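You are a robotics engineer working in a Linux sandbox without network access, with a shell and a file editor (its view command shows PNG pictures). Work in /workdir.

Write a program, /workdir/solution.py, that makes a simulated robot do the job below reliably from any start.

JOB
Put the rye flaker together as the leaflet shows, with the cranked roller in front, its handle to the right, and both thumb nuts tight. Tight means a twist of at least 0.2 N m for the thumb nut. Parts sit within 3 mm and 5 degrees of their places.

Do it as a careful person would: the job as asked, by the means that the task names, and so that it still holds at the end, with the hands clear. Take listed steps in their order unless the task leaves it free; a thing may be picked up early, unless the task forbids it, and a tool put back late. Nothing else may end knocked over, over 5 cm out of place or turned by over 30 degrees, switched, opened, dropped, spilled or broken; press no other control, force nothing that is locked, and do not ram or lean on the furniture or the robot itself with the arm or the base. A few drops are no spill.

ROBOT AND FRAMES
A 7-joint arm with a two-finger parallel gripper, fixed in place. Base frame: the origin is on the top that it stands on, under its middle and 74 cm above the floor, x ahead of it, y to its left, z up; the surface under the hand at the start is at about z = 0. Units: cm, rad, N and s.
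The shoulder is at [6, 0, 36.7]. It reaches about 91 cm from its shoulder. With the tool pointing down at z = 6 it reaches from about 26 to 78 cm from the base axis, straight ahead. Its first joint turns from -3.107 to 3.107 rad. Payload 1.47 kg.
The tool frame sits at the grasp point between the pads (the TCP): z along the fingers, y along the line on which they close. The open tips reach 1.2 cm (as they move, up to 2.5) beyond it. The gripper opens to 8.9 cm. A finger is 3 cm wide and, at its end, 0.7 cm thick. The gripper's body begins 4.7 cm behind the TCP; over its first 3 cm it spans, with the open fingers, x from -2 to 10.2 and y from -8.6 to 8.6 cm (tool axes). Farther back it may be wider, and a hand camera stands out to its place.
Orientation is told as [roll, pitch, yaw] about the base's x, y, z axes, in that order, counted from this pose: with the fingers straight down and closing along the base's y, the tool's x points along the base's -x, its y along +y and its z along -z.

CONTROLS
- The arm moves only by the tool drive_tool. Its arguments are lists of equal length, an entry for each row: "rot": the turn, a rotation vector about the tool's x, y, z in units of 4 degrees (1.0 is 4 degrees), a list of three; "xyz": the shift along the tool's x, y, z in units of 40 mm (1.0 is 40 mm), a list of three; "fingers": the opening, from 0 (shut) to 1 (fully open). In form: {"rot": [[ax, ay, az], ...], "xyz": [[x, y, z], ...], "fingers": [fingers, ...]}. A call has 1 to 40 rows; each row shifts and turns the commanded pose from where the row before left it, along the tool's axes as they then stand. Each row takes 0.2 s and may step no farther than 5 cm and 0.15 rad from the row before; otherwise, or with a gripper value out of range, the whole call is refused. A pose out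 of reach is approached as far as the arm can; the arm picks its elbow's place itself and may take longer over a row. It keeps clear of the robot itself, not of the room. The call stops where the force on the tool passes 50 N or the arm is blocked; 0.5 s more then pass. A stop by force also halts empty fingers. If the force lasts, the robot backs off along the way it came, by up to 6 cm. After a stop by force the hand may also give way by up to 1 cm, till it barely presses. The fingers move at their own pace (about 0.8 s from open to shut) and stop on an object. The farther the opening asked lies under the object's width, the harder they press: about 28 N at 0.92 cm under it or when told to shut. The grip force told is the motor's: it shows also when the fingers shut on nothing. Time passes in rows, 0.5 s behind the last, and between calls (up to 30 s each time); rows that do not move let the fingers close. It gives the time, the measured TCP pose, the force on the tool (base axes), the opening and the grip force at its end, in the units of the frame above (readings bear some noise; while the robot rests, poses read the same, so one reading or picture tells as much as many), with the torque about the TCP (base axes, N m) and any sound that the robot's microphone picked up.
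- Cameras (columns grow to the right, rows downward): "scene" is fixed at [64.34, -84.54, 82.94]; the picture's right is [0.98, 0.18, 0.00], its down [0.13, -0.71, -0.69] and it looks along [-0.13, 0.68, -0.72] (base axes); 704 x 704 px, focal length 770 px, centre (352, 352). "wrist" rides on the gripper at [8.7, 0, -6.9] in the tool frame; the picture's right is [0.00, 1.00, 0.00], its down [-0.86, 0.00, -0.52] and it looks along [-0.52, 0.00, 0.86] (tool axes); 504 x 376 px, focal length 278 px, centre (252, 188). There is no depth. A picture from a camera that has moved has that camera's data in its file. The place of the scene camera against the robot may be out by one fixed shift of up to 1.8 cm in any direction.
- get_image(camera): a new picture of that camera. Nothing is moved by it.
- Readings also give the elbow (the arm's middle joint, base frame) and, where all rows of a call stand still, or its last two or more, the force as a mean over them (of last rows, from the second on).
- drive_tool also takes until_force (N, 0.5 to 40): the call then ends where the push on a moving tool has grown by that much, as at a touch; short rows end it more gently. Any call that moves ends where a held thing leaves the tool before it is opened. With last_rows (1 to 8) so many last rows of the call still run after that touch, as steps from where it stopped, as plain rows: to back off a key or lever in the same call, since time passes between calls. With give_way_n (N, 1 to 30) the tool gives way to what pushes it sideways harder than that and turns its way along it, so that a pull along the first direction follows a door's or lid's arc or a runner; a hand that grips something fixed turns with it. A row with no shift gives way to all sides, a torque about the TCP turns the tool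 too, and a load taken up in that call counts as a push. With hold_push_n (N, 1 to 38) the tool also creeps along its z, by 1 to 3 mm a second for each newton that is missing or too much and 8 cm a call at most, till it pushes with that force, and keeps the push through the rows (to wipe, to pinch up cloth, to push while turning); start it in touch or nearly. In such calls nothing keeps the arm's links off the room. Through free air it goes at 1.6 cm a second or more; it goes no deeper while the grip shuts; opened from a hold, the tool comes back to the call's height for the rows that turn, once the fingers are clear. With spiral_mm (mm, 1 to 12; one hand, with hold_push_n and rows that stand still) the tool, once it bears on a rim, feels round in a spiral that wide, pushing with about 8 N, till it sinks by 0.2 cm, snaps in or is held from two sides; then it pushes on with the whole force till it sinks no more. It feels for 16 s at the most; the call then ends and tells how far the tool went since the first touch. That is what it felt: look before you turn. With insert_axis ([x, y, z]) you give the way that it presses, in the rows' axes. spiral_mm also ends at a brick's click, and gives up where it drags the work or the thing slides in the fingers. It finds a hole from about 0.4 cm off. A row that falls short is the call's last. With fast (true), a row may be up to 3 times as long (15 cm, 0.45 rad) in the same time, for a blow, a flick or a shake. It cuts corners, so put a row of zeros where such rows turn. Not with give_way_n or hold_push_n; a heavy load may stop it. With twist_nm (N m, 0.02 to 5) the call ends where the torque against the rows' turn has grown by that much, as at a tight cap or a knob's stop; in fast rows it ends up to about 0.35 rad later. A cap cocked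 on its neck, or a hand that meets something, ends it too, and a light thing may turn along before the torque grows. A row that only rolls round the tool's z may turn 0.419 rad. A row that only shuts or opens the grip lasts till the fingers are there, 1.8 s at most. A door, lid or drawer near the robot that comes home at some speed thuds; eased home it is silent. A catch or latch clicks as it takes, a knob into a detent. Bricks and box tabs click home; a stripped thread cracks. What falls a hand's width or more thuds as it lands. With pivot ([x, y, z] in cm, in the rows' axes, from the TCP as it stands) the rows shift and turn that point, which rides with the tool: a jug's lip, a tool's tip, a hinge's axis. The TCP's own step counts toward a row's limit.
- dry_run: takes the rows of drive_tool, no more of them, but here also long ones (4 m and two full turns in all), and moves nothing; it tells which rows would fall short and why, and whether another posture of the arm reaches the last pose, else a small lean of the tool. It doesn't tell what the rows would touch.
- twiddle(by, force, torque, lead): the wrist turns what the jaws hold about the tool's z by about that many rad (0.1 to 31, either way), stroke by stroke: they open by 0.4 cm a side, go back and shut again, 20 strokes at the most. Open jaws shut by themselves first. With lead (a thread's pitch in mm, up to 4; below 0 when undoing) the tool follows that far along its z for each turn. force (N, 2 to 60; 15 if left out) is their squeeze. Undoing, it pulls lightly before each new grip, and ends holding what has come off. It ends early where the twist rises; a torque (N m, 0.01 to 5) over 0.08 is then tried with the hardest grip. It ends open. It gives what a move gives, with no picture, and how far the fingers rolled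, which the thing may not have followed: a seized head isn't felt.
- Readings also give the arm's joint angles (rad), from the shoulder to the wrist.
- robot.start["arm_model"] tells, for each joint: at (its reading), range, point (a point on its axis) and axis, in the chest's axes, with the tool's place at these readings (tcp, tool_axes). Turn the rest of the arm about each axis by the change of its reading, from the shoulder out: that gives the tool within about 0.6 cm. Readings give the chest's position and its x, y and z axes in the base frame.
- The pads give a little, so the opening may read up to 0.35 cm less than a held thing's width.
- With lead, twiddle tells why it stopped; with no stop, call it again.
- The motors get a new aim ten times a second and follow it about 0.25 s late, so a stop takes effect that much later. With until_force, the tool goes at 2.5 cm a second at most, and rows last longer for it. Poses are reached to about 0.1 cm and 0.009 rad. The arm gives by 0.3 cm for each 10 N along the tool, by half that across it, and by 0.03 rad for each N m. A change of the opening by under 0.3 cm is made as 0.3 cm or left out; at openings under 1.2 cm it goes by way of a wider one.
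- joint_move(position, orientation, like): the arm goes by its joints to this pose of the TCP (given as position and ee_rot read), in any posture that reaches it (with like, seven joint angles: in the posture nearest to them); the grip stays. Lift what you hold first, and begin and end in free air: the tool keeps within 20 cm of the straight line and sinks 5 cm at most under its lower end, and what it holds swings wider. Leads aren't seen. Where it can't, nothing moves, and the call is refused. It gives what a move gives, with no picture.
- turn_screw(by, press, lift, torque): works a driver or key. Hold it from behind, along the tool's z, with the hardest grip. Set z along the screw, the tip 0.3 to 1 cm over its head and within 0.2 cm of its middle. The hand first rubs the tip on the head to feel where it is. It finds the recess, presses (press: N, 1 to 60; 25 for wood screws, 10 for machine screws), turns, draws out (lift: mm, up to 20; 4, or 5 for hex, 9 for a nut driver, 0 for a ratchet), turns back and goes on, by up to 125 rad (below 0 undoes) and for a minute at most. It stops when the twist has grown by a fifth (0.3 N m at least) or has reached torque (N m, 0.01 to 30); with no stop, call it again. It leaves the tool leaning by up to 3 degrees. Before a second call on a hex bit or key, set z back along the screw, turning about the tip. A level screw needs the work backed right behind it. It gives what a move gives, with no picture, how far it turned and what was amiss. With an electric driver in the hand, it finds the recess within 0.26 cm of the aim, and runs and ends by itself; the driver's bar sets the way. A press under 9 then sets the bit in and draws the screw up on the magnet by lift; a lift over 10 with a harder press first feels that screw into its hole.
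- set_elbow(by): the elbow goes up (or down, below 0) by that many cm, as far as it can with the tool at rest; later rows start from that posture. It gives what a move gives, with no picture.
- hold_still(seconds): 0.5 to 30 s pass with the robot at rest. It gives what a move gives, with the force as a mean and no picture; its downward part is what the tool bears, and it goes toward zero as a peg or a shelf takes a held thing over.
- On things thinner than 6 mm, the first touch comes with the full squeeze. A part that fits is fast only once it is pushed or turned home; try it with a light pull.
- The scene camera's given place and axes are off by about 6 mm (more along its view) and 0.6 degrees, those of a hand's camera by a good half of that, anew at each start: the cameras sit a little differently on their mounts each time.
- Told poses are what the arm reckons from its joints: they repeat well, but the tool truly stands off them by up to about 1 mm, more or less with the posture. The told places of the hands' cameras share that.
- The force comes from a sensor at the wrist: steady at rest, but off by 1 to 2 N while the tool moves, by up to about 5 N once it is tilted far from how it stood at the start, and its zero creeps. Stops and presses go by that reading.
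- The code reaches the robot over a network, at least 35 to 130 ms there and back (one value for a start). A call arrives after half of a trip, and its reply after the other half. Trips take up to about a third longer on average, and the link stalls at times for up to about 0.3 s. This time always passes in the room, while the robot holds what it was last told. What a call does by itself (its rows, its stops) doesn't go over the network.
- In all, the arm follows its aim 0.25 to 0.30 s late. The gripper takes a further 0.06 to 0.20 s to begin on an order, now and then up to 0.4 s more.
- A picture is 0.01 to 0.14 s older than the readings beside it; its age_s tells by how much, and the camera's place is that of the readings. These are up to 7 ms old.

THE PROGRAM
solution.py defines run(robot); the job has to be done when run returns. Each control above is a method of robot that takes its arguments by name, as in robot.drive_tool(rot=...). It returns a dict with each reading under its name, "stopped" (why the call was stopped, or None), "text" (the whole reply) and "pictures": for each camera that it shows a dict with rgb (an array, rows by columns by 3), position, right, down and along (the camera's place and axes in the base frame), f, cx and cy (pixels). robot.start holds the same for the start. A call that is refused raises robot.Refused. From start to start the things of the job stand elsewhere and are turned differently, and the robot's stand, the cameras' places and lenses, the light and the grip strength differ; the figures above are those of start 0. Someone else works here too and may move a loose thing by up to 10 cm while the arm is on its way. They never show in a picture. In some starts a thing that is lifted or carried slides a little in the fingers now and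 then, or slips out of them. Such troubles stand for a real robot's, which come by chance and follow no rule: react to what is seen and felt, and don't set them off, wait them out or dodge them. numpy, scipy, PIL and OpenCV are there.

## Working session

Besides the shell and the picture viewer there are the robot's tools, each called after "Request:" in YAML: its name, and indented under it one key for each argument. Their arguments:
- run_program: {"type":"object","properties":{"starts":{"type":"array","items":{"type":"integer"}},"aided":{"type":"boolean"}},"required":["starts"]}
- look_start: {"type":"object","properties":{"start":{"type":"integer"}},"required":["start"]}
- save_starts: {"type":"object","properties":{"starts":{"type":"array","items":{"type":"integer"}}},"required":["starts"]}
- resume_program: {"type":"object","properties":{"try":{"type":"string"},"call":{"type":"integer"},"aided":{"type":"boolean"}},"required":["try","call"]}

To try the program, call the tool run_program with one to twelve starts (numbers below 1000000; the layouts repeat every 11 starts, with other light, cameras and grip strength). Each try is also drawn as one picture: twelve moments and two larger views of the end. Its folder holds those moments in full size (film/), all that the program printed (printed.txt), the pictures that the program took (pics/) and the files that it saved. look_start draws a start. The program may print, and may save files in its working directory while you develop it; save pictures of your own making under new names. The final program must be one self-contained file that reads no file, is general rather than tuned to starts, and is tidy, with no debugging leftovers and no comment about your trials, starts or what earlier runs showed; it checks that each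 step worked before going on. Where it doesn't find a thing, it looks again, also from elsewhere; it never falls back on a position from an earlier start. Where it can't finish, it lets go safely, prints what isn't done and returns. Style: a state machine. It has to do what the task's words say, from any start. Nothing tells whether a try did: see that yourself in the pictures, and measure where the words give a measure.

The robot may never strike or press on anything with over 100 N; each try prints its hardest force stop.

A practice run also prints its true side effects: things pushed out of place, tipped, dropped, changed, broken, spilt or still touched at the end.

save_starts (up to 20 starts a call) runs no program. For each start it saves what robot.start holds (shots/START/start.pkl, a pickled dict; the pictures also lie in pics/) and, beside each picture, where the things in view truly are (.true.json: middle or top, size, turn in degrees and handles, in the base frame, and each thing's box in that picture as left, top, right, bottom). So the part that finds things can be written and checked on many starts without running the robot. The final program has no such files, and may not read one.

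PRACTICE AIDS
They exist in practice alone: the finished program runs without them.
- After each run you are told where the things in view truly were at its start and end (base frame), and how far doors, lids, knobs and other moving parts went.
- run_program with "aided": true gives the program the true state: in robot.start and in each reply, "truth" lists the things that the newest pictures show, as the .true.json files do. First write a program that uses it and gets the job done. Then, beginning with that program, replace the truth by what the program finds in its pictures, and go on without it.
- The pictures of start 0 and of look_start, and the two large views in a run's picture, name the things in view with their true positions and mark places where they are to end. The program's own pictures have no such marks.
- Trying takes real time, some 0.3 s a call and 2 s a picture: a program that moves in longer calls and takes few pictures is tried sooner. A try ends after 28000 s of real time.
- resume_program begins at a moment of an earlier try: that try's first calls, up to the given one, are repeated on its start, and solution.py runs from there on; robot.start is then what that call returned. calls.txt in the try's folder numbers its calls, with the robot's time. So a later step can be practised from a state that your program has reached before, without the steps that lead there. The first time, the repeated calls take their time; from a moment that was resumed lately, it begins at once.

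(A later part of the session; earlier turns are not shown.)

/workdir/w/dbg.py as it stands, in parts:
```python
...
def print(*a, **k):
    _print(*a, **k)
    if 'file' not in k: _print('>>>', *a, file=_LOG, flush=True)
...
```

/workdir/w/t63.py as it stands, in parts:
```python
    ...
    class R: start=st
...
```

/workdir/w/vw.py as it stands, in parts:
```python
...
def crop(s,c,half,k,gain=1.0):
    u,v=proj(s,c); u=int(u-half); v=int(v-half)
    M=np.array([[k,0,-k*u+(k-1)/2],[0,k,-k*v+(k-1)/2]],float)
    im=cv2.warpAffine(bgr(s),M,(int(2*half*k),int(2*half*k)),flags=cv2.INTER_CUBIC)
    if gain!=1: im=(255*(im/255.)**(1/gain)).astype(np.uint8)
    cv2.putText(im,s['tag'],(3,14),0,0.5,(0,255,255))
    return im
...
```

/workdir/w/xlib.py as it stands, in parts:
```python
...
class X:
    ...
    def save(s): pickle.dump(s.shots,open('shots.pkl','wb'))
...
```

```bash
cd /workdir && cat > w/ends68.txt <<'EOF'
163 flaker frame middle [37.5, -21.7, 6.9], turned -51.0 degrees; enamel catcher middle [38.5, -20.9, 3.1], turned -51.0 degrees; bronze bearing middle [42.1, -23.7, 7.5], turned -51.0 degrees; black keeper middle [42.1, -23.6, 10.3], turned -51.0 degrees; green panel middle [35.4, -23.4, 8.8], turned 129.0 degrees; cranked roller middle [39.6, -23.9, 6.1], turned -51.0 degrees; plain roller middle [40.9, -19.0, 8.5], turned 129.0 degrees; top plate middle [39.3, -20.2, 12.7], turned -51.0 degrees; copper hopper middle [39.3, -20.2, 16.0], turned 129.0 degrees; thumb nut middle [32.5, -20.0, 13.2], turned 84.0 degrees; thumb nut middle [46.1, -20.5, 13.2], turned -108.0 degrees
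164 flaker frame middle [44.6, 5.8, 6.9], turned -118.0 degrees; enamel catcher middle [45.7, 5.3, 3.1], turned -118.0 degrees; bronze bearing middle [44.5, 0.9, 7.5], turned 62.0 degrees; green panel middle [42.2, 7.1, 8.8], turned 62.0 degrees; bronze bearing middle [48.7, 8.6, 7.5], turned -118.0 degrees; black keeper middle [48.7, 8.6, 10.3], turned 62.0 degrees; cranked roller middle [43.4, 3.1, 6.1], turned -118.0 degrees; plain roller middle [48.4, 3.8, 8.5], turned 62.0 degrees; top plate middle [46.6, 4.8, 12.7], turned -119.0 degrees; copper hopper middle [46.6, 4.8, 16.0], turned -118.0 degrees; thumb nut middle [49.0, -1.6, 13.2], turned 43.0 degrees; thumb nut middle [44.2, 11.1, 13.2], turned 109.0 degrees
165 flaker frame middle [47.2, -15.1, 6.9], turned -49.0 degrees; enamel catcher middle [48.1, -14.3, 3.1], turned -49.0 degrees; bronze bearing middle [51.8, -16.9, 7.5], turned -49.0 degrees; black keeper middle [51.9, -16.9, 10.3], turned 131.0 degrees; green panel middle [45.1, -16.8, 8.8], turned -49.0 degrees; cranked roller middle [49.4, -17.3, 6.1], turned -49.0 degrees; plain roller middle [50.5, -12.3, 8.5], turned 131.0 degrees; top plate middle [48.9, -13.6, 12.7], turned -49.0 degrees; copper hopper middle [48.9, -13.6, 16.0], turned 131.0 degrees; thumb nut middle [42.1, -13.6, 13.2], turned -165.0 degrees; thumb nut middle [55.7, -13.6, 13.2], turned -99.0 degrees
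166 flaker frame middle [46.4, -15.0, 6.9], turned 87.0 degrees; enamel catcher middle [45.2, -15.0, 3.1], turned 86.0 degrees; black keeper middle [44.4, -10.5, 10.3], turned -94.0 degrees; green panel middle [49.1, -15.1, 8.8], turned 87.0 degrees; bronze bearing middle [44.4, -10.5, 7.5], turned 87.0 degrees; cranked roller middle [46.4, -12.0, 6.1], turned 87.0 degrees; plain roller middle [42.1, -14.7, 8.5], turned -93.0 degrees; top plate middle [44.2, -14.9, 12.7], turned -93.0 degrees; copper hopper middle [44.2, -14.9, 16.0], turned -94.0 degrees; thumb nut middle [48.9, -19.7, 13.2], turned -138.0 degrees; thumb nut middle [39.3, -10.1, 13.2], turned 56.0 degrees
167 flaker frame middle [57.7, -0.8, 6.9], turned 152.0 degrees; enamel catcher middle [57.1, -1.8, 3.1], turned 152.0 degrees; bronze bearing middle [52.8, -0.6, 7.5], turned 152.0 degrees; green panel middle [59.0, 1.7, 8.8], turned 152.0 degrees; black keeper middle [52.8, -0.6, 10.3], turned 152.0 degrees; cranked roller middle [54.9, 0.5, 6.1], turned 152.0 degrees; plain roller middle [55.7, -4.5, 8.5], turned -29.0 degrees; top plate middle [56.7, -2.8, 12.7], turned -29.0 degrees; copper hopper middle [56.7, -2.8, 16.0], turned -29.0 degrees; thumb nut middle [50.3, -5.1, 13.2], turned 73.0 degrees; thumb nut middle [63.0, -0.4, 13.2], turned -37.0 degrees
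168 flaker frame middle [37.1, 32.2, 6.9], turned -106.0 degrees; enamel catcher middle [38.3, 31.8, 3.1], turned -106.0 degrees; bronze bearing middle [40.5, 35.8, 7.5], turned -106.0 degrees; black keeper middle [38.1, 27.3, 10.3], turned 74.0 degrees; green panel middle [34.5, 33.0, 8.8], turned -106.0 degrees; bronze bearing middle [38.1, 27.3, 7.5], turned -106.0 degrees; black keeper middle [40.5, 35.7, 10.3], turned -106.0 degrees; cranked roller middle [36.5, 29.2, 6.1], turned -106.0 degrees; plain roller middle [41.3, 31.0, 8.5], turned -106.0 degrees; top plate middle [39.3, 31.5, 12.7], turned 74.0 degrees; copper hopper middle [39.3, 31.5, 16.0], turned 74.0 degrees; thumb nut middle [35.7, 37.3, 13.2], turned 24.0 degrees; thumb nut middle [42.9, 25.8, 13.2], turned 21.0 degrees
169 flaker frame middle [55.3, 2.5, 6.9], turned 48.0 degrees; enamel catcher middle [54.4, 3.3, 3.1], turned 48.0 degrees; green panel middle [57.3, 0.7, 8.8], turned 48.0 degrees; bronze bearing middle [56.5, 7.3, 7.5], turned 48.0 degrees; black keeper middle [56.5, 7.3, 10.3], turned -131.0 degrees; green panel middle [49.8, 7.4, 8.8], turned 48.0 degrees; cranked roller middle [57.2, 4.9, 6.1], turned 48.0 degrees; plain roller middle [52.1, 5.4, 8.5], turned -132.0 degrees; top plate middle [53.6, 4.1, 12.7], turned 48.0 degrees; copper hopper middle [53.6, 4.1, 16.0], turned -132.0 degrees; thumb nut middle [54.4, -2.7, 13.2], turned -99.0 degrees; thumb nut middle [52.7, 10.8, 13.2], turned -111.0 degrees
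170 flaker frame middle [34.9, -40.6, 6.9], turned 97.0 degrees; enamel catcher middle [33.7, -40.7, 3.1], turned 97.0 degrees; black keeper middle [32.1, -36.5, 10.3], turned 97.0 degrees; green panel middle [37.6, -40.2, 8.8], turned -84.0 degrees; bronze bearing middle [32.1, -36.4, 7.5], turned -83.0 degrees; cranked roller middle [34.3, -37.5, 6.1], turned 97.0 degrees; plain roller middle [30.6, -41.0, 8.5], turned 97.0 degrees; top plate middle [32.6, -40.9, 12.7], turned -84.0 degrees; copper hopper middle [32.6, -40.9, 16.0], turned -84.0 degrees; thumb nut middle [27.0, -36.9, 13.2], turned 50.0 degrees; thumb nut middle [38.2, -44.7, 13.2], turned -128.0 degrees
171 flaker frame middle [38.0, -32.8, 6.9], turned -175.0 degrees; enamel catcher middle [38.0, -34.0, 3.1], turned -175.0 degrees; bronze bearing middle [42.5, -34.7, 7.5], turned -175.0 degrees; black keeper middle [33.8, -35.5, 10.3], turned -174.0 degrees; green panel middle [37.8, -30.1, 8.8], turned -174.0 degrees; bronze bearing middle [33.8, -35.5, 7.5], turned 6.0 degrees; black keeper middle [42.5, -34.7, 10.3], turned -174.0 degrees; cranked roller middle [35.1, -33.4, 6.1], turned -175.0 degrees; plain roller middle [38.4, -37.1, 8.5], turned 6.0 degrees; top plate middle [38.1, -35.2, 12.7], turned -175.0 degrees; copper hopper middle [38.1, -35.2, 16.0], turned 6.0 degrees; thumb nut middle [34.2, -40.6, 13.2], turned -119.0 degrees; thumb nut middle [42.2, -29.6, 13.2], turned 100.0 degrees
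172 flaker frame middle [54.6, -29.4, 6.9], turned 178.0 degrees; enamel catcher middle [54.5, -30.7, 3.1], turned 178.0 degrees; bronze bearing middle [50.2, -31.6, 7.5], turned -2.0 degrees; black keeper middle [59.0, -31.9, 10.3], turned -2.0 degrees; green panel middle [54.7, -26.7, 8.8], turned 178.0 degrees; bronze bearing middle [59.0, -31.8, 7.5], turned -2.0 degrees; black keeper middle [50.2, -31.6, 10.3], turned -2.0 degrees; cranked roller middle [51.6, -29.6, 6.1], turned 178.0 degrees; plain roller middle [54.5, -33.7, 8.5], turned -2.0 degrees; top plate middle [54.6, -31.7, 12.7], turned -2.0 degrees; copper hopper middle [54.6, -31.7, 16.0], turned -2.0 degrees; thumb nut middle [59.2, -26.7, 13.2], turned -24.0 degrees; thumb nut middle [49.9, -36.7, 13.2], turned 158.0 degrees
173 flaker frame middle [42.3, -33.3, 6.9], turned -165.0 degrees; enamel catcher middle [42.6, -34.5, 3.1], turned -165.0 degrees; bronze bearing middle [47.1, -34.4, 7.5], turned 15.0 degrees; black keeper middle [38.5, -36.6, 10.3], turned -165.0 degrees; green panel middle [41.6, -30.6, 8.8], turned 15.0 degrees; bronze bearing middle [38.5, -36.6, 7.5], turned 15.0 degrees; black keeper middle [47.1, -34.4, 10.3], turned -165.0 degrees; cranked roller middle [39.3, -34.3, 6.1], turned -165.0 degrees; plain roller middle [43.4, -37.5, 8.5], turned 14.0 degrees; top plate middle [42.8, -35.5, 12.7], turned 14.0 degrees; copper hopper middle [42.8, -35.4, 16.0], turned 14.0 degrees; thumb nut middle [39.7, -41.6, 13.2], turned -4.0 degrees; thumb nut middle [45.9, -29.4, 13.2], turned 14.0 degrees
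EOF
cat > w/t119.py <<'EOF'
import re, numpy as np, collections, glob
from PIL import Image, ImageDraw
rows=collections.defaultdict(list)
for line in open('w/ends68.txt'):
    s,rest=line.split(' ',1)
    it=[(m[0].strip(),np.array(eval(m[1])),float(m[2])) for m in re.findall(r'([a-z ]+) middle (\[[^\]]+\]), turned (-?[\d.]+)',rest)]
    f=it[0]; a=np.radians(f[2]); R=np.array([[np.cos(a),np.sin(a),0],[-np.sin(a),np.cos(a),0],[0,0,1]])
    for n,p,t in it[1:]:
        q=R@(p-np.array([*f[1][:2],0]))
        key=n
        if n in('bronze bearing','black keeper','thumb nut'): key+= ' +' if q[0]>0 else ' -'
        if n=='green panel': key+= ' back' if q[1]>2.3 else ' front'
        rows[key].append((s,q,(t-f[2]+90)%180-90))
for k,v in sorted(rows.items()):
    Q=np.array([x[1] for x in v]); m=np.median(Q,0)
    print(f'{k:22s} n={len(v):2d} median {np.round(m,2)} max dev {np.linalg.norm(Q-m,axis=1).max()*10:.1f} mm', '' if 'nut' in k else f'turn {max(abs(x[2]) for x in v):.0f}')
ims=[]
for s in range(163,174):
    p=sorted(glob.glob(f'runs/068_start{s}/pics/*_wrist.png'),key=lambda x:int(x.split('/')[-1].split('_')[0]))[-1]
    im=Image.open(p).convert('RGB'); ImageDraw.Draw(im).text((5,5),str(s),fill=(255,255,0)); ims.append(im)
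W,H=ims[0].size
o=Image.new('RGB',(W*4,H*3))
for i,im in enumerate(ims): o.paste(im,((i%4)*W,(i//4)*H))
o.save('w/ends68.png')
EOF
python3 w/t119.py; grep -nE "SEAT|seat=|Kind\(" solution.py | head -30; for s in $(seq 163 173); do echo "$s: $(grep -ci 'twist' runs/068_start$s/calls.txt)"; done; tail -12 runs/068_start166/calls.txt | cut -c1-220
```

```text
black keeper +         n=10 median [ 4.42  2.32 10.3 ] max dev 1.9 mm turn 1
black keeper -         n= 5 median [-4.35  2.3  10.3 ] max dev 1.4 mm turn 1
bronze bearing +       n=11 median [4.42 2.29 7.5 ] max dev 1.7 mm turn 1
bronze bearing -       n= 5 median [-4.4   2.28  7.5 ] max dev 0.9 mm turn 0
copper hopper          n=11 median [-0.02  2.3  16.  ] max dev 1.6 mm turn 1
cranked roller         n=11 median [3.05 0.22 6.1 ] max dev 1.7 mm turn 0
enamel catcher         n=11 median [0.02 1.2  3.1 ] max dev 1.0 mm turn 1
green panel back       n= 1 median [-0.04  7.37  8.8 ] max dev 0.0 mm turn 0
green panel front      n=11 median [-0.01 -2.71  8.8 ] max dev 1.1 mm turn 1
plain roller           n=11 median [0.02 4.32 8.5 ] max dev 1.1 mm turn 1
thumb nut +            n=11 median [ 4.48  7.39 13.2 ] max dev 1.9 mm 
thumb nut -            n=11 median [-4.49 -2.82 13.2 ] max dev 1.1 mm 
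top plate              n=11 median [-0.02  2.3  12.7 ] max dev 1.6 mm turn 1
675:IN_SEAT = (0.2, 0.2, 0.2, 0.03, 0.03, 0.03)
836:    askew, score = fit(shape, T, views, others, 0.8, IN_SEAT, T)
2287:            thing.T, _ = fit(thing.shape, thing.T, [view], world.shapes([thing]), 0.4, IN_SEAT, pose(thing.middle))
2318:        T, score = fit(thing.shape, thing.T, [view], self.world.shapes([thing]), 0.4, IN_SEAT)
2336:        fits = [fit(SHAPES[kind], shifted(seat, far * out), views, others, 0.3, IN_SEAT)
163: 0
164: 0
165: 0
166: 0
167: 0
168: 0
169: 0
170: 0
171: 0
172: 0
173: 0
604 1130.8 s drive_tool
605 1132.8 s drive_tool
606 1132.9 s get_image
607 1134.3 s drive_tool
608 1137.8 s joint_move
609 1137.9 s get_image
610 1138.7 s drive_tool
611 1140.1 s joint_move
612 1140.2 s get_image
613 1141.0 s drive_tool
614 1142.4 s joint_move
615 1142.5 s get_image
```

View /workdir/w/ends68.png

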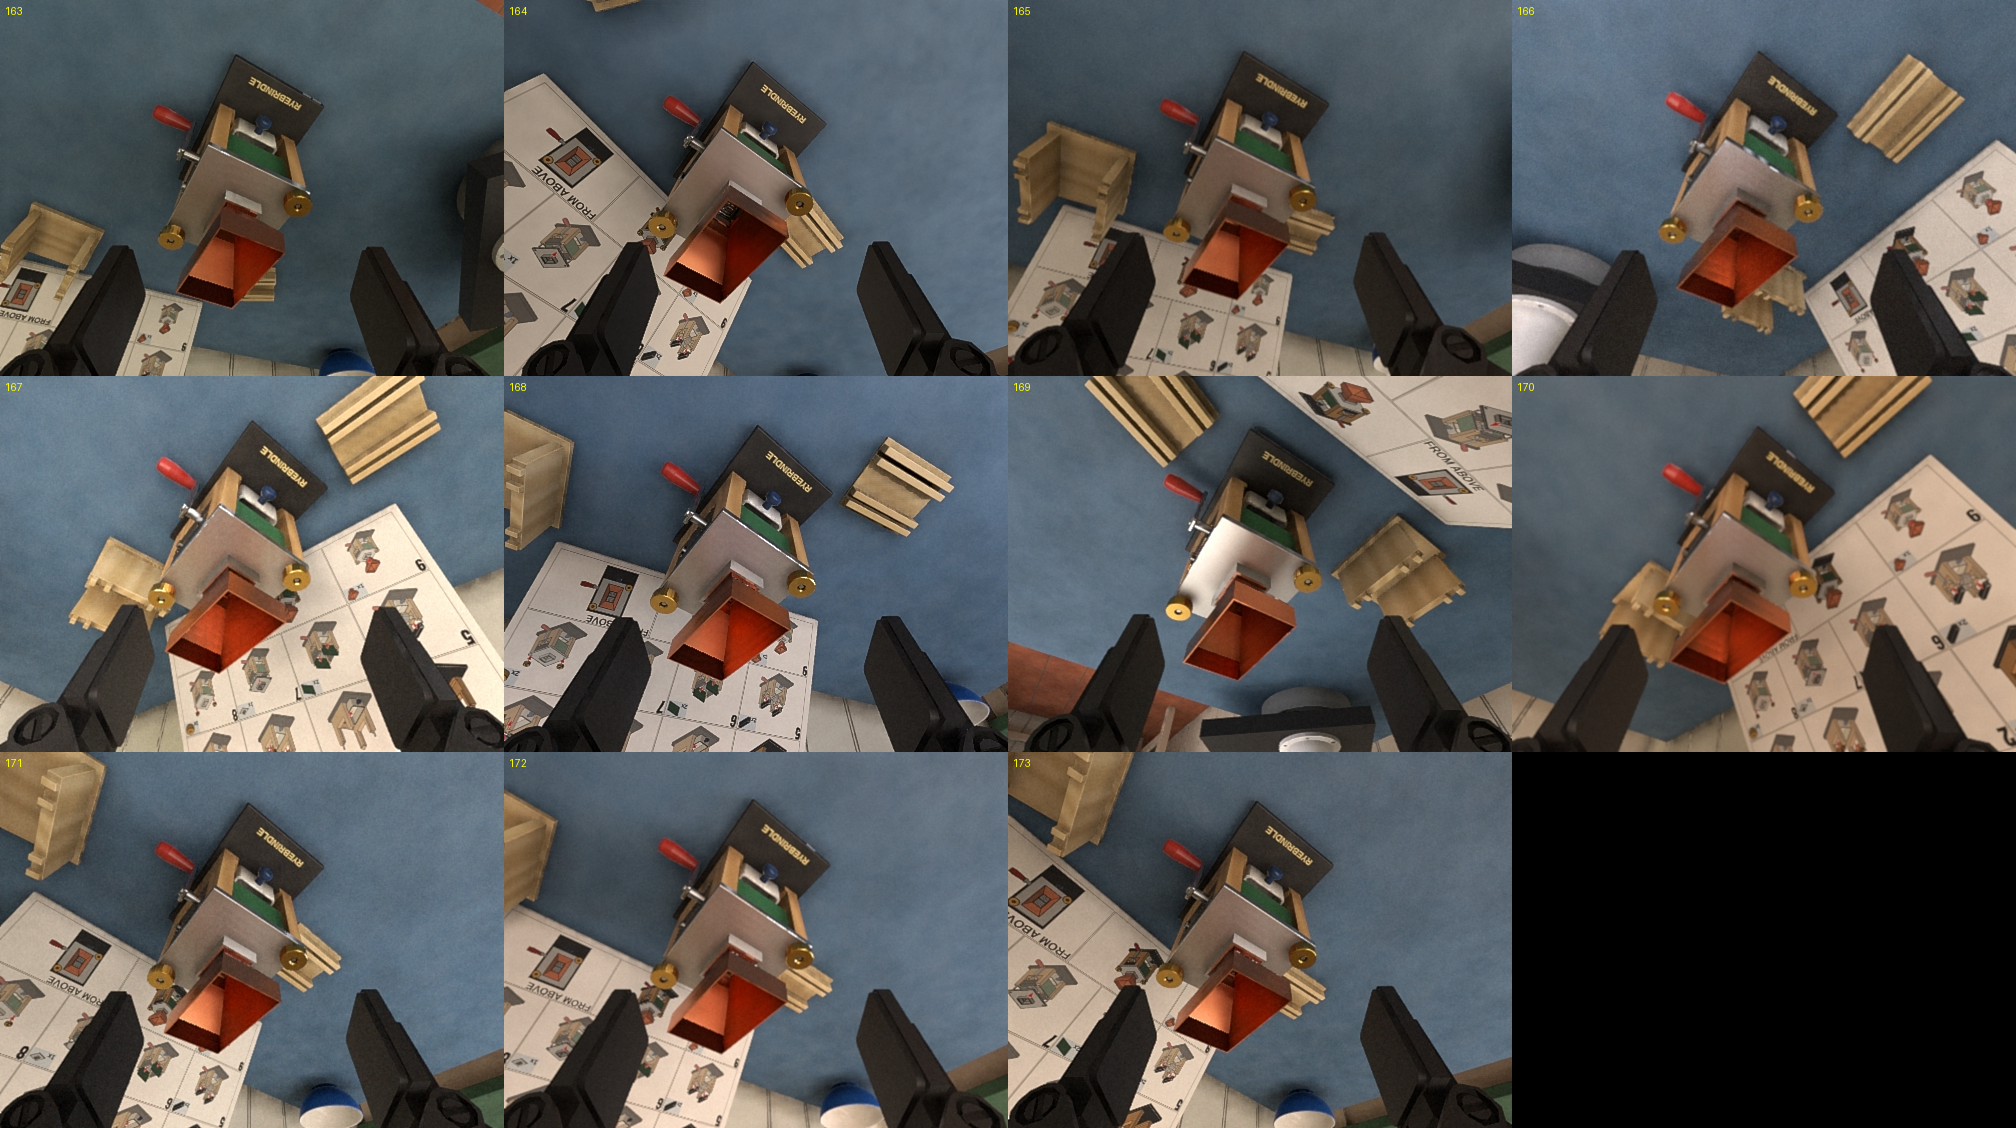

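View /workdir/runs/068_start166/film.png

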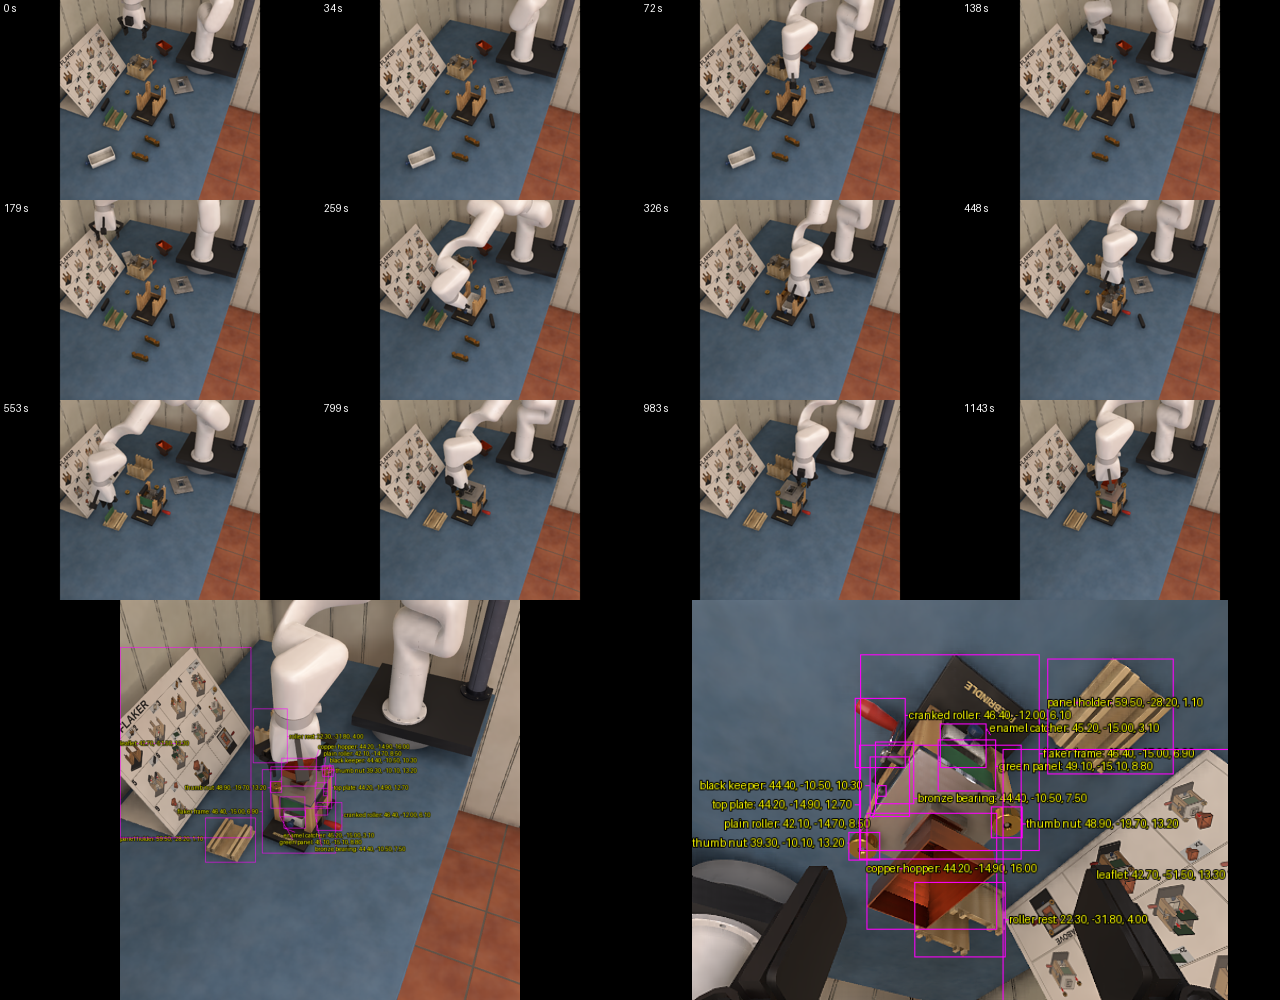

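```bash
cd /workdir && ls runs/068_start166/film && python3 - <<'EOF'
from PIL import Image, ImageDraw
import glob
fs=sorted(glob.glob('runs/068_start166/film/*.png'))
ims=[]
for p in [fs[i] for i in (0,2,3,4,5,6,7,8,9,11)]:
    im=Image.open(p).convert('RGB'); w,h=im.size
    im=im.crop((0,0,int(w*.6),int(h*.7))).resize((400,467)); ImageDraw.Draw(im).text((5,5),p.split('/')[-1],fill=(255,255,0)); ims.append(im)
o=Image.new('RGB',(2000,934))
for i,im in enumerate(ims): o.paste(im,((i%5)*400,(i//5)*467))
o.save('w/leaf166.png')
import numpy as np, cv2
g0=cv2.imread(fs[0],0).astype(np.float32); h,w=g0.shape
box=(slice(int(h*.38),int(h*.5)),slice(int(w*.02),int(w*.14)))
for p in fs:
    g=cv2.imread(p,0).astype(np.float32)
    print(p.split('/')[-1], np.round(cv2.phaseCorrelate(g0[box].copy(),g[box].copy())[0],1))
EOF
grep -nE "^(HOME|SEATS|PLACES)" -A14 solution.py | head -40
```

```text
00_0s.png
01_34s.png
02_72s.png
03_138s.png
04_179s.png
05_259s.png
06_326s.png
07_448s.png
08_553s.png
09_799s.png
10_983s.png
11_1143s.png
00_0s.png [40. 24.]
01_34s.png [40. 24.]
02_72s.png [40. 24.]
03_138s.png [40. 24.]
04_179s.png [40. 24.]
05_259s.png [40. 24.]
06_326s.png [40. 24.]
07_448s.png [40. 24.]
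08_553s.png [40. 24.]
09_799s.png [40. 24.]
10_983s.png [40. 24.]
11_1143s.png [40. 24.]
```

View /workdir/w/leaf166.png

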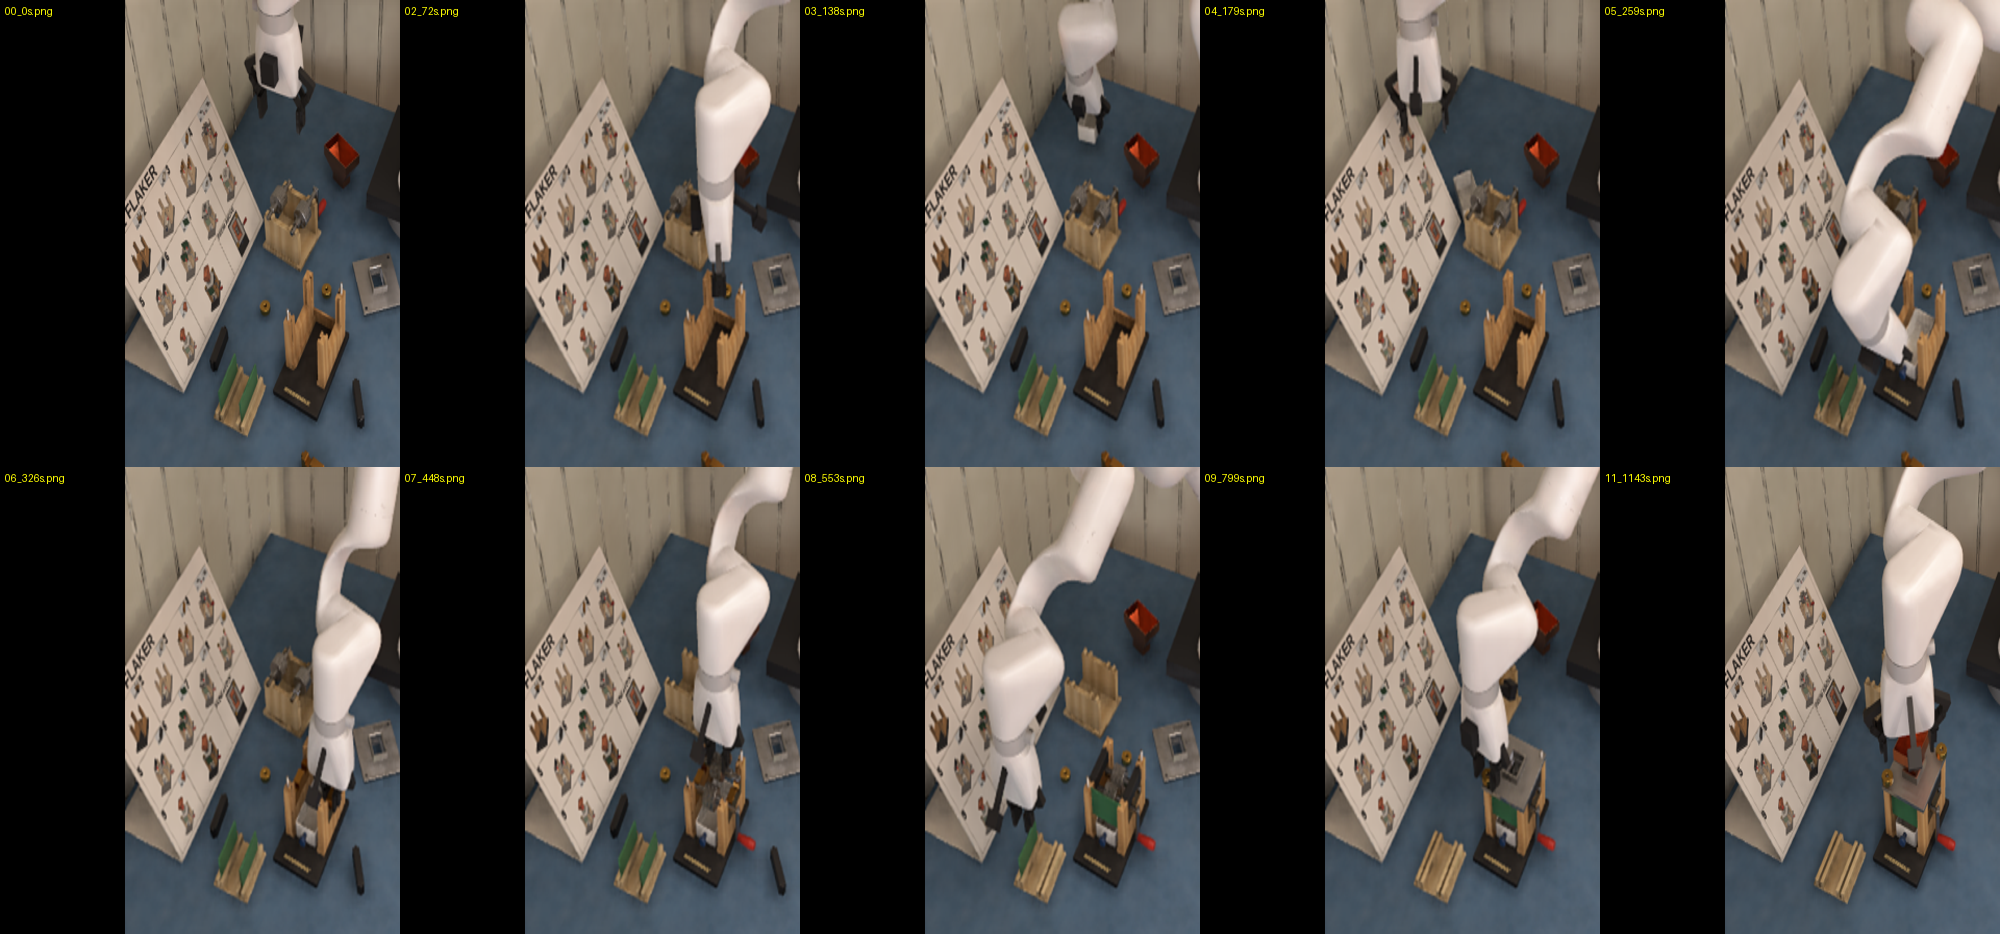

